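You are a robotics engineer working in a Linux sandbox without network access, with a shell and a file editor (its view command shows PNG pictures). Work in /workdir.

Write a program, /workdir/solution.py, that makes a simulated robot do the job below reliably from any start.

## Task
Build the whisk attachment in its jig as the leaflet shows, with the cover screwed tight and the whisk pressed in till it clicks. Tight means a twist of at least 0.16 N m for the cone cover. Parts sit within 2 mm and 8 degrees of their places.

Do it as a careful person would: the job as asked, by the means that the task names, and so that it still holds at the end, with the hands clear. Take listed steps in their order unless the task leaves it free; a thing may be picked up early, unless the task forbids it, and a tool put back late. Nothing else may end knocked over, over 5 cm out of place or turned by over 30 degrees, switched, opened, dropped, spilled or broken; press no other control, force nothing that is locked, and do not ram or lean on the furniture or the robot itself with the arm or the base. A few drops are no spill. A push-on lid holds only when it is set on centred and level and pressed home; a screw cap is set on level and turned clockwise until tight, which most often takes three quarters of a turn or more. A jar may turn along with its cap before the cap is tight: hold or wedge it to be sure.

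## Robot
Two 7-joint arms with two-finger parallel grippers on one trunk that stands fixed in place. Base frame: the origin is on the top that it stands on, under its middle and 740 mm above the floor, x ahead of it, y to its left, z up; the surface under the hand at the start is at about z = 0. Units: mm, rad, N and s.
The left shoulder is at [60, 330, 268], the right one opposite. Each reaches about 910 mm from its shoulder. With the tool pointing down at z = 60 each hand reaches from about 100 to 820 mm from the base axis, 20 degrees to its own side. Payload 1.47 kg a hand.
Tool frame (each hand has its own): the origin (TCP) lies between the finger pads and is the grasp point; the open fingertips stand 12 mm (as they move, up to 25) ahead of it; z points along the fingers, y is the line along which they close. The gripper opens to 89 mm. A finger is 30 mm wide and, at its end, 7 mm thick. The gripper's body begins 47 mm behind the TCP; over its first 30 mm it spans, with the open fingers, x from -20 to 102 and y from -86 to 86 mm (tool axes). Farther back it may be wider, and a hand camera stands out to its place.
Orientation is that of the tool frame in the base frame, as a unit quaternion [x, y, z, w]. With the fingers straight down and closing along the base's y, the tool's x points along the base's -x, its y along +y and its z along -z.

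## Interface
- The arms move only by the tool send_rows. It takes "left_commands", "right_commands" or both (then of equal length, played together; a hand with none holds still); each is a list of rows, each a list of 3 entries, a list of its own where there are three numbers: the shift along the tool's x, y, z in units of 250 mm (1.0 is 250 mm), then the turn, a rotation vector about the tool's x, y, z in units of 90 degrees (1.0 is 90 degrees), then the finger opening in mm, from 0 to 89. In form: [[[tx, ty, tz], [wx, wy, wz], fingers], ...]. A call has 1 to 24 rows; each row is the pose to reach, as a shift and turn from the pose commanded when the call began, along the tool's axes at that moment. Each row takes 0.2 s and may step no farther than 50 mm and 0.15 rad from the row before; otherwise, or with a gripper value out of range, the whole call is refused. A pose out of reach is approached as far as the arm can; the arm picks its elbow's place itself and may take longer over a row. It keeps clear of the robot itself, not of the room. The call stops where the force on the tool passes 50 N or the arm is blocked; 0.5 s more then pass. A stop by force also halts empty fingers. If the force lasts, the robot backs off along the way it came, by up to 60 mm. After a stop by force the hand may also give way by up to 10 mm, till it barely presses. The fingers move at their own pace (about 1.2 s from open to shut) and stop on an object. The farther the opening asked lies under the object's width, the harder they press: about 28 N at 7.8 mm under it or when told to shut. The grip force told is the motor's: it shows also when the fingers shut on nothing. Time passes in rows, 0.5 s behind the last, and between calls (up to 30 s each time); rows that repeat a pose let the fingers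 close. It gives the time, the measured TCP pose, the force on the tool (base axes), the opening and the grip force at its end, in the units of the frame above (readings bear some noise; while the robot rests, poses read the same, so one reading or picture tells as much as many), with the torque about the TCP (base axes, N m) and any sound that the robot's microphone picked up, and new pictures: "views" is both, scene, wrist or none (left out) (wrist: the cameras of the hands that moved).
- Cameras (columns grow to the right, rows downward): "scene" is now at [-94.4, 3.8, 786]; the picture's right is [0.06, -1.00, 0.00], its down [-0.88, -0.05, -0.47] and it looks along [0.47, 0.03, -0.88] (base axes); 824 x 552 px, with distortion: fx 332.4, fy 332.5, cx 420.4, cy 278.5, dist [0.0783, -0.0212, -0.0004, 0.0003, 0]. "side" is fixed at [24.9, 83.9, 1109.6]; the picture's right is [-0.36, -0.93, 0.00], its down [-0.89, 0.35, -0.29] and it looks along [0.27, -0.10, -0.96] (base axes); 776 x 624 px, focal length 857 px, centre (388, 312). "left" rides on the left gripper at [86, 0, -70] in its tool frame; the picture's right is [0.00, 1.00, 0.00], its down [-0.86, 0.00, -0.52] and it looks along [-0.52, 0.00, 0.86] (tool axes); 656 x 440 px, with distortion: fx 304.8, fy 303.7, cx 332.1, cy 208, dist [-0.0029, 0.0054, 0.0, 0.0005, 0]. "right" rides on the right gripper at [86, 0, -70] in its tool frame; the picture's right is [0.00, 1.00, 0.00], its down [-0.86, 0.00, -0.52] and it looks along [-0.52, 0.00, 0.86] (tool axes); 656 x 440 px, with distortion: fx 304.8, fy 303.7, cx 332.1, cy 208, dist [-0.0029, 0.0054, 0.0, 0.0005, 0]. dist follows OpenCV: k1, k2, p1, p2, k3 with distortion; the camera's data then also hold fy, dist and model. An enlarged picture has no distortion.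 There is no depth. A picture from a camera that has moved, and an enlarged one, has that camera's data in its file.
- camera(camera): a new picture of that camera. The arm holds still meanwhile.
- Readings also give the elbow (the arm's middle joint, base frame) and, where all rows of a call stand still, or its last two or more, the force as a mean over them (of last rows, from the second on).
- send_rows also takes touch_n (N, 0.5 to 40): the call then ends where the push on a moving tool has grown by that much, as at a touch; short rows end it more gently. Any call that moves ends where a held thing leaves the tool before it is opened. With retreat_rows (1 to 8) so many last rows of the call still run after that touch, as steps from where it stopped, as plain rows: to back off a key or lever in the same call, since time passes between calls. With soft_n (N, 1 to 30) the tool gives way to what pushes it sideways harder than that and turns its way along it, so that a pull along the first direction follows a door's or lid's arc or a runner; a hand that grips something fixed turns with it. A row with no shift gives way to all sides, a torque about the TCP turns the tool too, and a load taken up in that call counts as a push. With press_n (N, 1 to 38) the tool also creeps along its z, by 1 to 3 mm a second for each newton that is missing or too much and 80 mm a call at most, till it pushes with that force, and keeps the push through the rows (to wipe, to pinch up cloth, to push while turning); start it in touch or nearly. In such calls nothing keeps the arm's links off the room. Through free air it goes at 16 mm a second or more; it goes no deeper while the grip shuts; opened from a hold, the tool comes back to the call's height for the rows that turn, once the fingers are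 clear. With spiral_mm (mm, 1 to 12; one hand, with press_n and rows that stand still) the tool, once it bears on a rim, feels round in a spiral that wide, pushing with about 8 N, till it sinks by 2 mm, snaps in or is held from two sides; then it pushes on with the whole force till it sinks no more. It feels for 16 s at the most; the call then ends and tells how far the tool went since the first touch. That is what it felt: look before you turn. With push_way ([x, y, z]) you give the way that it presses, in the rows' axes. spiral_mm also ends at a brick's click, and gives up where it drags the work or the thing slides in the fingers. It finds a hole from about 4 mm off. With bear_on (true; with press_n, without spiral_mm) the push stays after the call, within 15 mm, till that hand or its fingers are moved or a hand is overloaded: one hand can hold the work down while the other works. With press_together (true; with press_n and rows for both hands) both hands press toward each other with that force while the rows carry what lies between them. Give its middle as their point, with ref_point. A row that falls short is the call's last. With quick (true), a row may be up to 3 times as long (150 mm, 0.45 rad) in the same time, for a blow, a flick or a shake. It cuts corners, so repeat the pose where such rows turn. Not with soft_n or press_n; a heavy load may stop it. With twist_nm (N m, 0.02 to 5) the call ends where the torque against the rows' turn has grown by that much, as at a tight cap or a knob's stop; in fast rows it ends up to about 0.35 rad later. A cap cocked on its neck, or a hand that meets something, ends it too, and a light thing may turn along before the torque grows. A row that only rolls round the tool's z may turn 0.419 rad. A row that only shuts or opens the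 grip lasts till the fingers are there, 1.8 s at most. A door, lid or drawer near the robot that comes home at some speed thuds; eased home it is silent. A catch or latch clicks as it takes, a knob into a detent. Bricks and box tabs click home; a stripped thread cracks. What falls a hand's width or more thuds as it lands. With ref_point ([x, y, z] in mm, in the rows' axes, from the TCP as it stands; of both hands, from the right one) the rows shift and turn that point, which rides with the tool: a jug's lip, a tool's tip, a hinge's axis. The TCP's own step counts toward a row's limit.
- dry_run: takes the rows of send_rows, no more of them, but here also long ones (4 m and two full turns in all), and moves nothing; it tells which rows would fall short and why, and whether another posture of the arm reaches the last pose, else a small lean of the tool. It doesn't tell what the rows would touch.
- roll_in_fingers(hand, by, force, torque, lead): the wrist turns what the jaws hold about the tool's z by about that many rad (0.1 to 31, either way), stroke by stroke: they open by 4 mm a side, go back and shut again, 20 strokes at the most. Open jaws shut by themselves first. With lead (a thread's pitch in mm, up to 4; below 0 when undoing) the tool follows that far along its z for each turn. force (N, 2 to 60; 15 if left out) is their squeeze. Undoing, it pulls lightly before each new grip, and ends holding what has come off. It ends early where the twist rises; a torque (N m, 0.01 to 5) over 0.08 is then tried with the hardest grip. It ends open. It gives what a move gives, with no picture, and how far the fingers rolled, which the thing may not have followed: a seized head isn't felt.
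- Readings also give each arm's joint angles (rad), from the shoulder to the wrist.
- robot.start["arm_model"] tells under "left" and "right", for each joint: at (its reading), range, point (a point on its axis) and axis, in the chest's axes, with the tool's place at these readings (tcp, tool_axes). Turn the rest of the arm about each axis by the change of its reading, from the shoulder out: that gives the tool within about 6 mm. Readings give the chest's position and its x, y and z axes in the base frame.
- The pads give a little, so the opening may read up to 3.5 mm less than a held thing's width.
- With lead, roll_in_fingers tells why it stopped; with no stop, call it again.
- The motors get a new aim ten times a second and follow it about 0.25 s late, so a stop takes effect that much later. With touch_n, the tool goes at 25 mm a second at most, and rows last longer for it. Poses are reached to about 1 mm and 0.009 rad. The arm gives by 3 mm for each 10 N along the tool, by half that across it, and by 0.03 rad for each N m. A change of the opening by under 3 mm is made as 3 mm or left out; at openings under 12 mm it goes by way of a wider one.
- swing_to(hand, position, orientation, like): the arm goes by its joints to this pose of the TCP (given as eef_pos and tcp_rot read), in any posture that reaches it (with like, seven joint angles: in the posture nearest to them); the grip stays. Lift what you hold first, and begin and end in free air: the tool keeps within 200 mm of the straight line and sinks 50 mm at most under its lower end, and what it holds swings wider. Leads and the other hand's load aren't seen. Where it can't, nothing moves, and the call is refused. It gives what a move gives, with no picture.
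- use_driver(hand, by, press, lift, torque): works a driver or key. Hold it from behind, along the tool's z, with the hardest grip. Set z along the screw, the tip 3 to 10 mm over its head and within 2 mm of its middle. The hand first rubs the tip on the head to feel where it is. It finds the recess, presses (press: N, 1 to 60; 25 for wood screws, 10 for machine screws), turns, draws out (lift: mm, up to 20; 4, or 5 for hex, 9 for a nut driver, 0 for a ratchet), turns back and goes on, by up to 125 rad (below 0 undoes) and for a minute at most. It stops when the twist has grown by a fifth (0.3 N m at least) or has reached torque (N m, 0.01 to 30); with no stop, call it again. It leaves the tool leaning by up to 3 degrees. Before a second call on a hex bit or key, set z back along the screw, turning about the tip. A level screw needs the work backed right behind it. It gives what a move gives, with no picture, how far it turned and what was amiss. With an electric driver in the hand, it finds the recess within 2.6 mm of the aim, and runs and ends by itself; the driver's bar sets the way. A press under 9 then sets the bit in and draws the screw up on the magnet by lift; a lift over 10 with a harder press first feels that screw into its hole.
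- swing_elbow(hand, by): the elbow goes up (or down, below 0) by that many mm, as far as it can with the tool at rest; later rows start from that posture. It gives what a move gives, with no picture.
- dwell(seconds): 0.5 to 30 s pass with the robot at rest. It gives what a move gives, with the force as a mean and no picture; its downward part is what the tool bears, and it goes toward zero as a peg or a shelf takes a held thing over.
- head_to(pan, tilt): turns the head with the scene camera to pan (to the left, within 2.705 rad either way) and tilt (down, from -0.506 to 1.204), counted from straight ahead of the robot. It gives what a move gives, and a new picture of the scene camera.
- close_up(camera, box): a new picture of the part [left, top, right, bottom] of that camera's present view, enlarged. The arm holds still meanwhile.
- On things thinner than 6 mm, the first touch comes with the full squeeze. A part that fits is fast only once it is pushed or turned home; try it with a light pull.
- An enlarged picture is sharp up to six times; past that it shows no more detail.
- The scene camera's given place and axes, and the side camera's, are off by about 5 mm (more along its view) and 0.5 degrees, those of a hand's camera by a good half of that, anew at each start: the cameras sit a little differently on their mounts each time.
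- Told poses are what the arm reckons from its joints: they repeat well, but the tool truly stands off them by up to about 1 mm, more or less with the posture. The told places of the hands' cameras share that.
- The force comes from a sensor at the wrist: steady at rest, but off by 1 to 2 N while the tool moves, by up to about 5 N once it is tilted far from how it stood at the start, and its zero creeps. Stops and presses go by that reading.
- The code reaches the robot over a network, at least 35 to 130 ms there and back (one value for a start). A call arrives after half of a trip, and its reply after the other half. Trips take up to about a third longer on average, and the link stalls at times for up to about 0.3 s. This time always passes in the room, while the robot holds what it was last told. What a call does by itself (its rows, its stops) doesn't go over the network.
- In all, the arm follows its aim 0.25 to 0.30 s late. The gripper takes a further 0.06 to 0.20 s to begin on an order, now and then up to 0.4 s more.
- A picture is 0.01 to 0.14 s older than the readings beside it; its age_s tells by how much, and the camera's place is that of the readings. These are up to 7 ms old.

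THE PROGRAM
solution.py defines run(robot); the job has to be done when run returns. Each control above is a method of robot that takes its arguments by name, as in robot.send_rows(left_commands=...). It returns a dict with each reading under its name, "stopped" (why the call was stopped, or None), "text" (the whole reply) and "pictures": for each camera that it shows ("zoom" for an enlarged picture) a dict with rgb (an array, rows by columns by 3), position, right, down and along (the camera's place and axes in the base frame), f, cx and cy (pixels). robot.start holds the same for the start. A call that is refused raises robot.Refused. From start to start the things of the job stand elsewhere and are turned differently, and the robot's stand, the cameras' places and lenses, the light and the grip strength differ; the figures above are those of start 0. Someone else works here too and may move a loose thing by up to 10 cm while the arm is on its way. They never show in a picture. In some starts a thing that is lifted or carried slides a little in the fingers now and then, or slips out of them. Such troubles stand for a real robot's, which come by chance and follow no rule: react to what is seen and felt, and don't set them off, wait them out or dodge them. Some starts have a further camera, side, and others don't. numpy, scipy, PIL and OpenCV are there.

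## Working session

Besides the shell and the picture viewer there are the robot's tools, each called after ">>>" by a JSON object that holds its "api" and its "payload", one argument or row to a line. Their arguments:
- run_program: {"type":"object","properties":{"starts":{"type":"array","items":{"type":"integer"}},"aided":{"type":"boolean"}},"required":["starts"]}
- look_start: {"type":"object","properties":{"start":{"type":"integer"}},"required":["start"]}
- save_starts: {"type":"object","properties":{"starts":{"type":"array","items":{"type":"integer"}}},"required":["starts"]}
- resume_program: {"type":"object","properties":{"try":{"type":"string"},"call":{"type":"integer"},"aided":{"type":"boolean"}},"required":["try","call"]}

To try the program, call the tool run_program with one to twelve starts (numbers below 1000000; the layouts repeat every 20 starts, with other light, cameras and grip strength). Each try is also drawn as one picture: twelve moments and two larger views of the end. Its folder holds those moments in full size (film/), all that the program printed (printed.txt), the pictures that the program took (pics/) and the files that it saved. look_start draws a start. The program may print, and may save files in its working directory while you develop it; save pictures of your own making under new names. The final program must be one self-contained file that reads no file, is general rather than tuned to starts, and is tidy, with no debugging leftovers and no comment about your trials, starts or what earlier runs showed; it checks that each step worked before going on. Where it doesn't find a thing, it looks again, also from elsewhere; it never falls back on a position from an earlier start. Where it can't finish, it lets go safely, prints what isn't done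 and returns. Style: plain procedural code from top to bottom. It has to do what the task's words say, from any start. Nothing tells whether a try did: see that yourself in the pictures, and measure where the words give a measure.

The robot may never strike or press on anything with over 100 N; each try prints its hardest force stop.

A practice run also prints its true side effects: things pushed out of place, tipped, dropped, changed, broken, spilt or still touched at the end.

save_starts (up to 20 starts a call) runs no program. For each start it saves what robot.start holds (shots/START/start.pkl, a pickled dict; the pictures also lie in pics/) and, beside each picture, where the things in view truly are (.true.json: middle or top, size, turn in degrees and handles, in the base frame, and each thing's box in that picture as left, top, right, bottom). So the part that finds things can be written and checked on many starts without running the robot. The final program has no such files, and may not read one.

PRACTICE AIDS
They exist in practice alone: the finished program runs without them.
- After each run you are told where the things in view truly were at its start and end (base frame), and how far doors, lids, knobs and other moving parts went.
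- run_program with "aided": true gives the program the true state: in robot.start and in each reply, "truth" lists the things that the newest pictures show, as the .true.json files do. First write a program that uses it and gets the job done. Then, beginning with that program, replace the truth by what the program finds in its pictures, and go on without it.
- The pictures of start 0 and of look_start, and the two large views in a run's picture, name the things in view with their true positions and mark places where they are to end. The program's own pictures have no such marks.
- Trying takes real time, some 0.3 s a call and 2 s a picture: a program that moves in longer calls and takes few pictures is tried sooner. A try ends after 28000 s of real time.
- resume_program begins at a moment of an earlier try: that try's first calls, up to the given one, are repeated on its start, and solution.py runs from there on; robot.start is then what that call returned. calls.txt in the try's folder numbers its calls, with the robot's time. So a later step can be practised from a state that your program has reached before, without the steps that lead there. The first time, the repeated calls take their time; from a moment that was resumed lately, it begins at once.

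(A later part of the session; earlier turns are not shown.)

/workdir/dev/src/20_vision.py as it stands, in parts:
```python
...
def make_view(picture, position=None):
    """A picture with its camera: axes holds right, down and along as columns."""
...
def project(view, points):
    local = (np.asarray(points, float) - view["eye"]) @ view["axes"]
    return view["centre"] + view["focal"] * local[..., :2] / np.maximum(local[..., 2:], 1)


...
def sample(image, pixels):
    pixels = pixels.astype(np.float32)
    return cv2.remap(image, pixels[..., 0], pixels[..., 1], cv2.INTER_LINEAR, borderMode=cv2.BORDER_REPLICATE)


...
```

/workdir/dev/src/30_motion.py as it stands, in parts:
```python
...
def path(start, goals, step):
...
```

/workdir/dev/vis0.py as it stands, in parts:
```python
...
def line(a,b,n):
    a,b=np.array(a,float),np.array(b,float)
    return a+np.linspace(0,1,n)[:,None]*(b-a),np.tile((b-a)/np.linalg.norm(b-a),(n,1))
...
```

```bash
cd /workdir && cut -c1-420 runs/011_start18/log.txt
```

```text
[1] send l 2.4 [329.6, 430.0, 280.3] y60.1 l0.2 F [0.4, -0.1, -0.1] Tz -0.01 w 88.8  
[2] send r 5.6 [330.3, -429.2, 279.6] y-59.9 l0.0 F [0.3, -0.1, 0.2] Tz 0.0 w 88.8  
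[2] (97, 53, 33) left 0 {'stopped': None, 'text': "left hand would fall short: row 10 (row 10: the arm would meet the robot's body; short by 20.0 mm and 0.0 rad; no clear posture reaches the last pose from here; it does with the tool turned by [-0.209, 0.489, 0.0] rad about the base axes)", 'left hand would fall short': "row 10 (row 10: the arm would meet the robot's body; short by 20.0 mm and 0.0 rad; no clear postu
[2] (97, 53, 33) left 5 {'stopped': None, 'text': 'every row is in reach', 'every row is in reach': ''}
[2] (97, 53, 33) left az -82 .##.##.####
[2] (97, 53, 33) right 0 {'stopped': None, 'text': 'every row is in reach', 'every row is in reach': ''}
[2] (97, 53, 33) right 5 {'stopped': None, 'text': 'every row is in reach', 'every row is in reach': ''}
[2] (97, 53, 33) right az 84 #.##.#####.
[2] (79, -54, 29) left 0 {'stopped': None, 'text': 'every row is in reach', 'every row is in reach': ''}
[2] (79, -54, 29) left 5 {'stopped': None, 'text': "left hand would fall short: row 10 (row 10: the arm would meet the robot's body; short by 34.0 mm and 0.0 rad; no clear posture reaches the last pose from here)", 'left hand would fall short': "row 10 (row 10: the arm would meet the robot's body; short by 34.0 mm and 0.0 rad; no clear posture reaches the last pose from here)"}
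[2] (79, -54, 29) left az -87 #.#...###..
[2] (79, -54, 29) right 0 {'stopped': None, 'text': "right hand would fall short: row 10 (row 10: the arm would meet the robot's body; short by 33.0 mm and 0.0 rad; no clear posture reaches the last pose from here)", 'right hand would fall short': "row 10 (row 10: the arm would meet the robot's body; short by 33.0 mm and 0.0 rad; no clear posture reaches the last pose from here)"}
[2] (79, -54, 29) right 5 {'stopped': None, 'text': "right hand would fall short: row 10 (row 10: the arm would meet the robot's body; short by 33.0 mm and 0.0 rad; no clear posture reaches the last pose from here)", 'right hand would fall short': "row 10 (row 10: the arm would meet the robot's body; short by 33.0 mm and 0.0 rad; no clear posture reaches the last pose from here)"}
[2] (79, -54, 29) right az 86 ..#.....###
[2] (95, 112, 33) left az -81 ###########
[2] (95, 112, 33) right az 85 ##########.
[2] (81, 36, 27) left az -86 ..#.#...##.
[2] (81, 36, 27) right az 87 ......###..
[2] (96, 48, 29) left az -83 .##.##.####
[2] (96, 48, 29) right az 85 #.##.#####.
[2] (68, -115, 29) left az -89 ####..####.
[2] (68, -115, 29) right az 88 .##...#####
[2] (119, 112, 38) left az -75 ###########
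[2] (119, 112, 38) right az 82 ##########.
[2] (81, -252, 45) left 0 {'stopped': None, 'text': 'left hand would fall short: row 7, 8, 9, 10 (row 7: the arm would meet the other arm; short by 7.0 mm and 0.017 rad; no clear posture reaches the last pose from here)', 'left hand would fall short': 'row 7, 8, 9, 10 (row 7: the arm would meet the other arm; short by 7.0 mm and 0.017 rad; no clear posture reaches the last pose from here)'}
[2] (81, -252, 45) left 5 {'stopped': None, 'text': 'left hand would fall short: row 7, 8, 9, 10 (row 7: the arm would meet the other arm; short by 17.0 mm and 0.017 rad; no clear posture reaches the last pose from here)', 'left hand would fall short': 'row 7, 8, 9, 10 (row 7: the arm would meet the other arm; short by 17.0 mm and 0.017 rad; no clear posture reaches the last pose from here)'}
[2] (81, -252, 45) left az -88 ...........
[2] (81, -252, 45) right 0 {'stopped': None, 'text': "right hand would fall short: row 4, 5, 6, 7, 8, 9, 10 (row 4: the arm would meet the robot's body; short by 27.0 mm and 0.157 rad; no clear posture reaches the last pose from here)", 'right hand would fall short': "row 4, 5, 6, 7, 8, 9, 10 (row 4: the arm would meet the robot's body; short by 27.0 mm and 0.157 rad; no clear posture reaches the last pose from here)
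[2] (81, -252, 45) right 5 {'stopped': None, 'text': "right hand would fall short: row 5, 6, 7, 8, 9, 10 (row 5: the arm would meet the robot's body; short by 41.0 mm and 0.087 rad; no clear posture reaches the last pose from here; it does with the tool turned by [-0.297, 0.436, 0.0] rad about the base axes)", 'right hand would fall short': "row 5, 6, 7, 8, 9, 10 (row 5: the arm would meet the robot's body; short by 
[2] (81, -252, 45) right az 75 ...........
[2] (125, 242, 27) left az -54 ...........
[2] (125, 242, 27) right az 84 ...........
[2] (133, -233, 30) left az -83 ...........
[2] (133, -233, 30) right az 53 ...........
[2] (119, -211, 45) left az -84 ...........
[2] (119, -211, 45) right az 64 ...........
[2] (117, 220, 38) left az -63 ...........
[2] (117, 220, 38) right az 84 ...........
[2] (137, -262, 27) left az -83 ...........
[2] (137, -262, 27) right az 41 ...........
[2] (173, 252, 30) left az -35 ...........
[2] (173, 252, 30) right az 79 ........##.
[2] (637, -396, 47) left az -52 ...........
[2] (637, -396, 47) right az -7 #######....
[2] (60, -60, 28) left az -90 #.....##...
[2] (60, -60, 28) right az 90 .........##
[2] (50, -180, 28) left az -91 ...........
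[2] (50, -180, 28) right az 94 ...........
[2] (160, -330, 28) left az -81 ...........
[2] (160, -330, 28) right az 0 ...........
[2] (700, -300, 28) left az -45 ...........
[2] (700, -300, 28) right az 3 ########...
[3] send r 37.5 [415.3, -16.0, 139.2] y-25.2 l0.2 F [-0.3, 0.1, 0.2] Tz 0.01 w 88.8  
[4] send r 38.3 [415.4, -16.2, 140.4] y-25.2 l-0.2 F [-0.1, -0.1, -0.1] Tz 0.01 w 88.8  
[5] send r 39.7 [379.2, 0.0, 119.9] y-24.7 l0.2 F [0.3, -0.2, 0.2] Tz 0.0 w 88.8  
[6] send r 40.9 [380.1, 0.4, 119.8] y-25.1 l0.0 F [0.0, 0.2, -0.1] Tz 0.0 w 88.8  
[7] send r 42.1 [380.1, 0.5, 119.8] y-25.1 l0.0 F [-0.2, 0.2, 0.0] Tz 0.01 w 88.8  
[8] send r 43.3 [380.0, -0.5, 120.7] y-25.1 l0.0 F [-0.4, 0.2, 0.2] Tz 0.01 w 88.8  
[9] send r 44.8 [380.0, -0.4, 120.7] y-25.1 l0.0 F [-0.3, 0.0, 0.4] Tz 0.01 w 88.8  
[10] send r 46.8 [379.6, -0.5, 99.7] y-25.1 l-0.0 F [0.0, 0.3, 0.1] Tz 0.01 w 88.8 {'touch_n': 5} 
[11] send r 48.0 [380.2, 35.2, 140.3] y-24.7 l-0.1 F [0.2, 0.3, 0.5] Tz 0.01 w 88.8  
[12] send r 49.1 [379.9, 0.1, 119.4] y-25.2 l-0.1 F [0.1, -0.2, 0.4] Tz 0.01 w 88.8  
[13] send r 50.3 [380.0, 0.3, 120.7] y-25.2 l-0.1 F [0.1, 0.1, 0.2] Tz 0.01 w 88.8  
[14] send r 51.5 [380.2, -0.2, 119.2] y-24.7 l0.4 F [0.0, -0.1, -0.2] Tz 0.01 w 88.8  
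[15] send r 52.7 [380.1, -0.0, 120.2] y-25.2 l-0.2 F [-0.1, -0.2, 0.4] Tz 0.01 w 88.8  
[16] send r 54.3 [380.1, -0.0, 120.2] y-25.2 l-0.2 F [-0.1, -0.2, -0.1] Tz 0.01 w 88.8  
[17] send r 56.3 [379.9, -0.2, 100.1] y-25.1 l0.0 F [0.1, 0.1, 0.2] Tz 0.01 w 88.8 {'touch_n': 5} 
[18] send r 57.3 [349.4, -0.4, 140.4] y-25.1 l-0.1 F [-0.2, 0.2, 0.5] Tz 0.01 w 88.8  
[19] send r 58.5 [380.4, 0.7, 119.5] y-24.6 l0.1 F [-0.2, 0.1, 0.2] Tz 0.0 w 88.8  
[20] send r 59.6 [380.2, -0.3, 120.5] y-25.1 l-0.0 F [-0.1, -0.3, 0.0] Tz 0.01 w 88.8  
[21] send r 60.8 [379.2, -0.2, 119.6] y-25.1 l0.1 F [-0.2, -0.3, 0.2] Tz 0.01 w 88.8  
[22] send r 62.0 [380.5, 0.8, 120.5] y-25.1 l0.1 F [-0.3, 0.0, 0.2] Tz 0.01 w 88.8  
[23] send r 63.6 [380.5, 0.9, 120.5] y-25.1 l0.1 F [-0.3, 0.1, 0.5] Tz 0.01 w 88.8  
[24] send r 65.6 [379.3, -0.3, 99.9] y-25.1 l0.2 F [-0.1, -0.2, 0.4] Tz 0.01 w 88.8 {'touch_n': 5} 
[25] send r 69.6 [300.0, -0.4, 299.7] y-89.6 l89.7 F [0.5, 0.0, 0.1] Tz 0.1 w 88.8  
[26] send r 70.5 [300.1, -0.3, 299.7] y-89.7 l89.8 F [0.4, -0.2, 0.3] Tz 0.08 w 88.8  
[29] send r 72.5 [300.1, -0.4, 299.7] y-89.6 l89.7 F [0.3, 0.1, 0.1] Tz 0.06 w 45.2  
[32] send r 74.1 [300.1, -0.4, 299.7] y-89.6 l89.7 F [0.5, 0.1, -0.1] Tz 0.1 w 15.2  
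[34] [0.97, -0.52, -0.52, 2.83, 1.79, 1.05, -2.49] [21.0, -433.1, 544.8]
[35] send r 76.7 [379.9, 0.6, 109.1] y-90.4 l75.3 F [0.2, 0.1, -0.1] Tz 0.05 w 15.2  
[35] [0.93, 0.3, -0.58, 2.55, 1.89, 1.35, -2.76] [159.9, -243.0, 534.1]
[38] send r 78.4 [379.6, 0.4, 250.6] y-90.1 l74.9 F [0.7, -0.1, 0.0] Tz 0.11 w 15.2  
[39] send r 79.5 [379.7, 4.1, 249.3] y-90.0 l75.0 F [0.0, 0.0, 0.3] Tz 0.01 w 15.2 {'press_n': 3} 
```

```bash
cd /workdir
rm -f tmp/g.jpg; python3 - <<'E'
import pickle,cv2,numpy as np,glob
exec(open('dev/src/10_models.py').read()); exec(open('dev/src/20_vision.py').read())
ims=[]
for w in (89,45,15):
    p,(pos,ax),wd=pickle.load(open(f'runs/011_start18/grip{w}.pkl','rb'))
    v=make_view(p)
    ys,zs=np.meshgrid(np.arange(-110,110,0.4),np.arange(50,-200,-0.4))
    pts=pos+np.stack([0*ys+15,ys,zs],-1)@ax.T
    im=sample(p['rgb'],project(v,pts))[:,:,::-1].copy()
    im=np.uint8(255*(im/255.)**0.55)
    for z in range(40,-200,-20):
        r=int((50-z)/.4); cv2.line(im,(0,r),(549,r),(0,255,255),1) if z%40==0 else None; cv2.putText(im,str(z),(0,r),0,.4,(0,0,255))
    for y in range(-100,101,20):
        c=int((y+110)/.4); cv2.line(im,(c,0),(c,624),(0,255,255),1) if y%40==0 else None; cv2.putText(im,str(y),(c,10),0,.4,(0,0,255))
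    ims.append(im)
a=np.hstack(ims)
f=sorted(glob.glob('runs/011_start18/pics/*scene.png'))[-1]; g=sorted(glob.glob('runs/011_start18/pics/*left.png'))[-1]
b=np.hstack([cv2.imread(f),cv2.resize(cv2.imread(g),(826,552))])
cv2.imwrite('tmp/g.jpg',np.vstack([a,b[:,:a.shape[1]]]))
E
```

```text
(no output)
```

View /workdir/tmp/g.jpg

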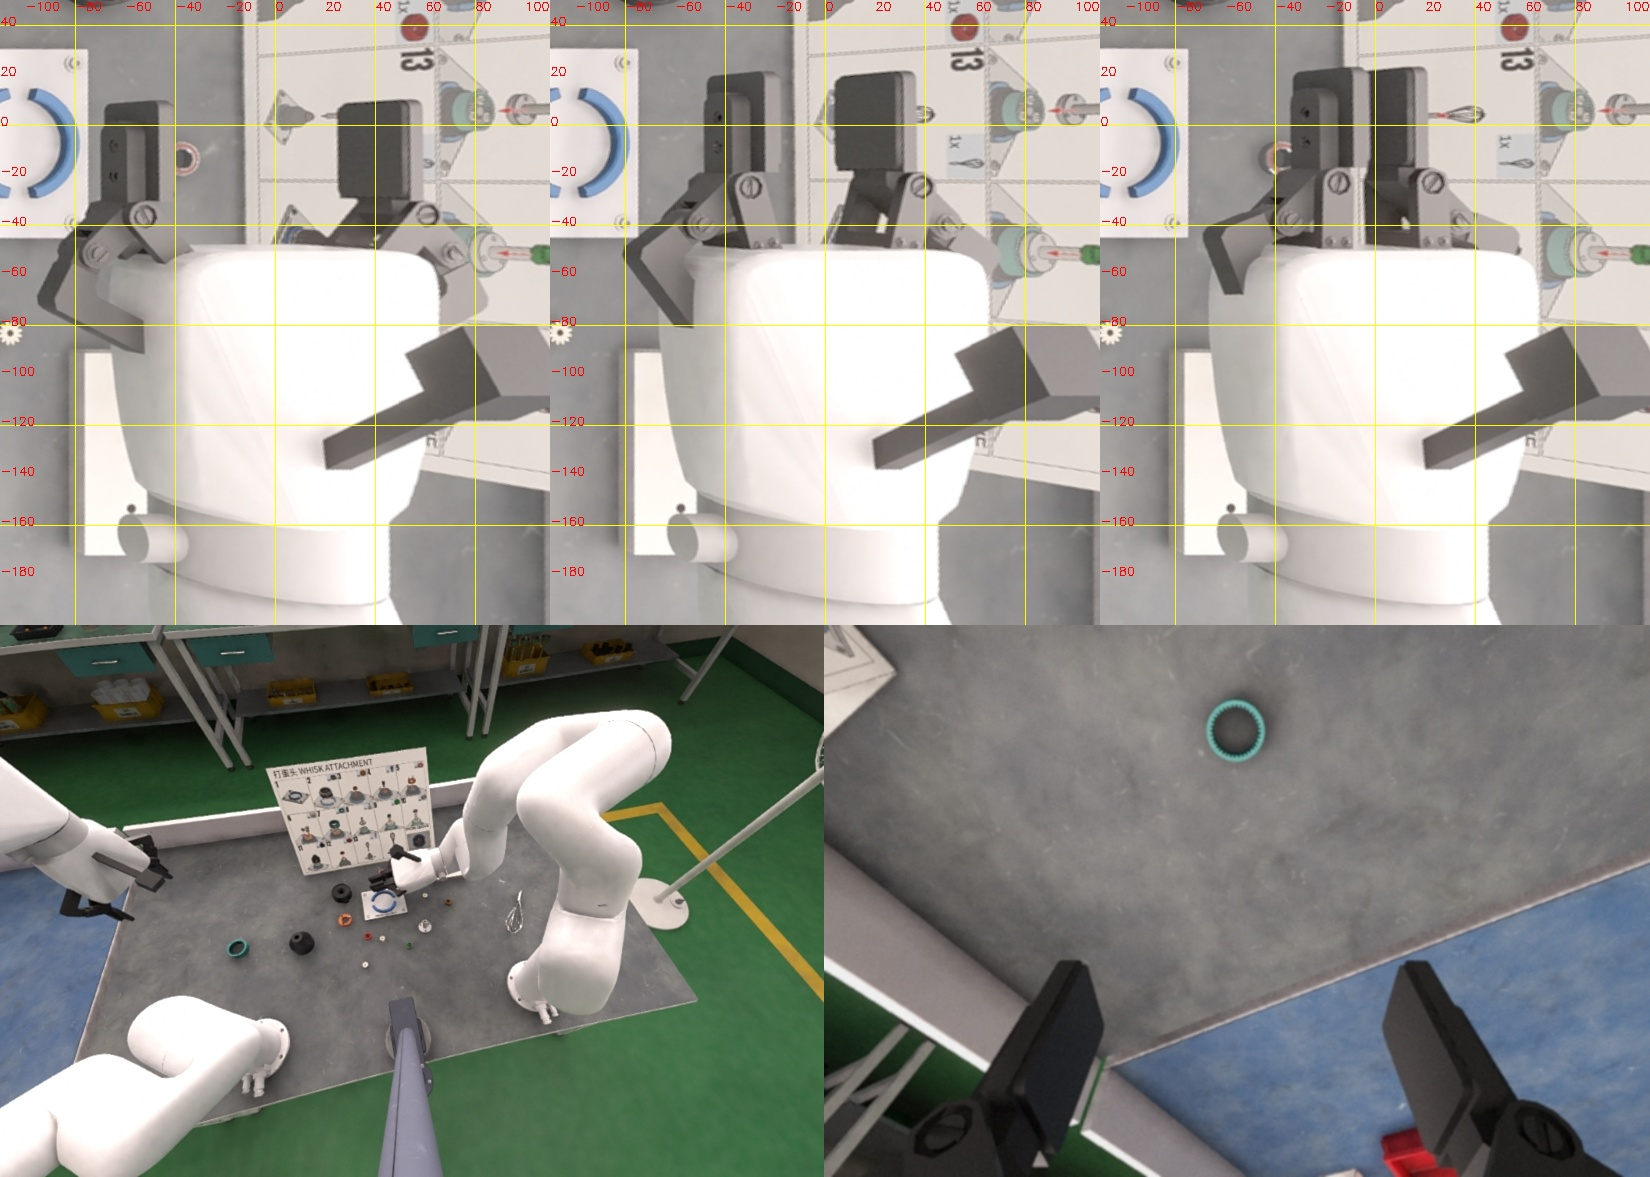

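```bash
cd /workdir && rm -f tmp/g.jpg; python3 - <<'E'
import cv2,numpy as np
ims=[]
for s in (1,2,3,5,7,9,11,12,13,14,17,19):
    im=cv2.imread(f'shots/{s}/pics/000_scene.png') if cv2.os.path.exists(f'shots/{s}/pics/000_scene.png') else None
    if im is None:
        import glob; im=cv2.imread(sorted(glob.glob(f'shots/{s}/pics/*scene.png'))[0])
    im=cv2.resize(im,(494,331),interpolation=cv2.INTER_AREA); cv2.putText(im,str(s),(5,25),0,.8,(0,255,255),2); ims.append(im)
cv2.imwrite('tmp/g.jpg',np.vstack([np.hstack(ims[k:k+3]) for k in range(0,12,3)]))
E
```

```text
(no output)
```

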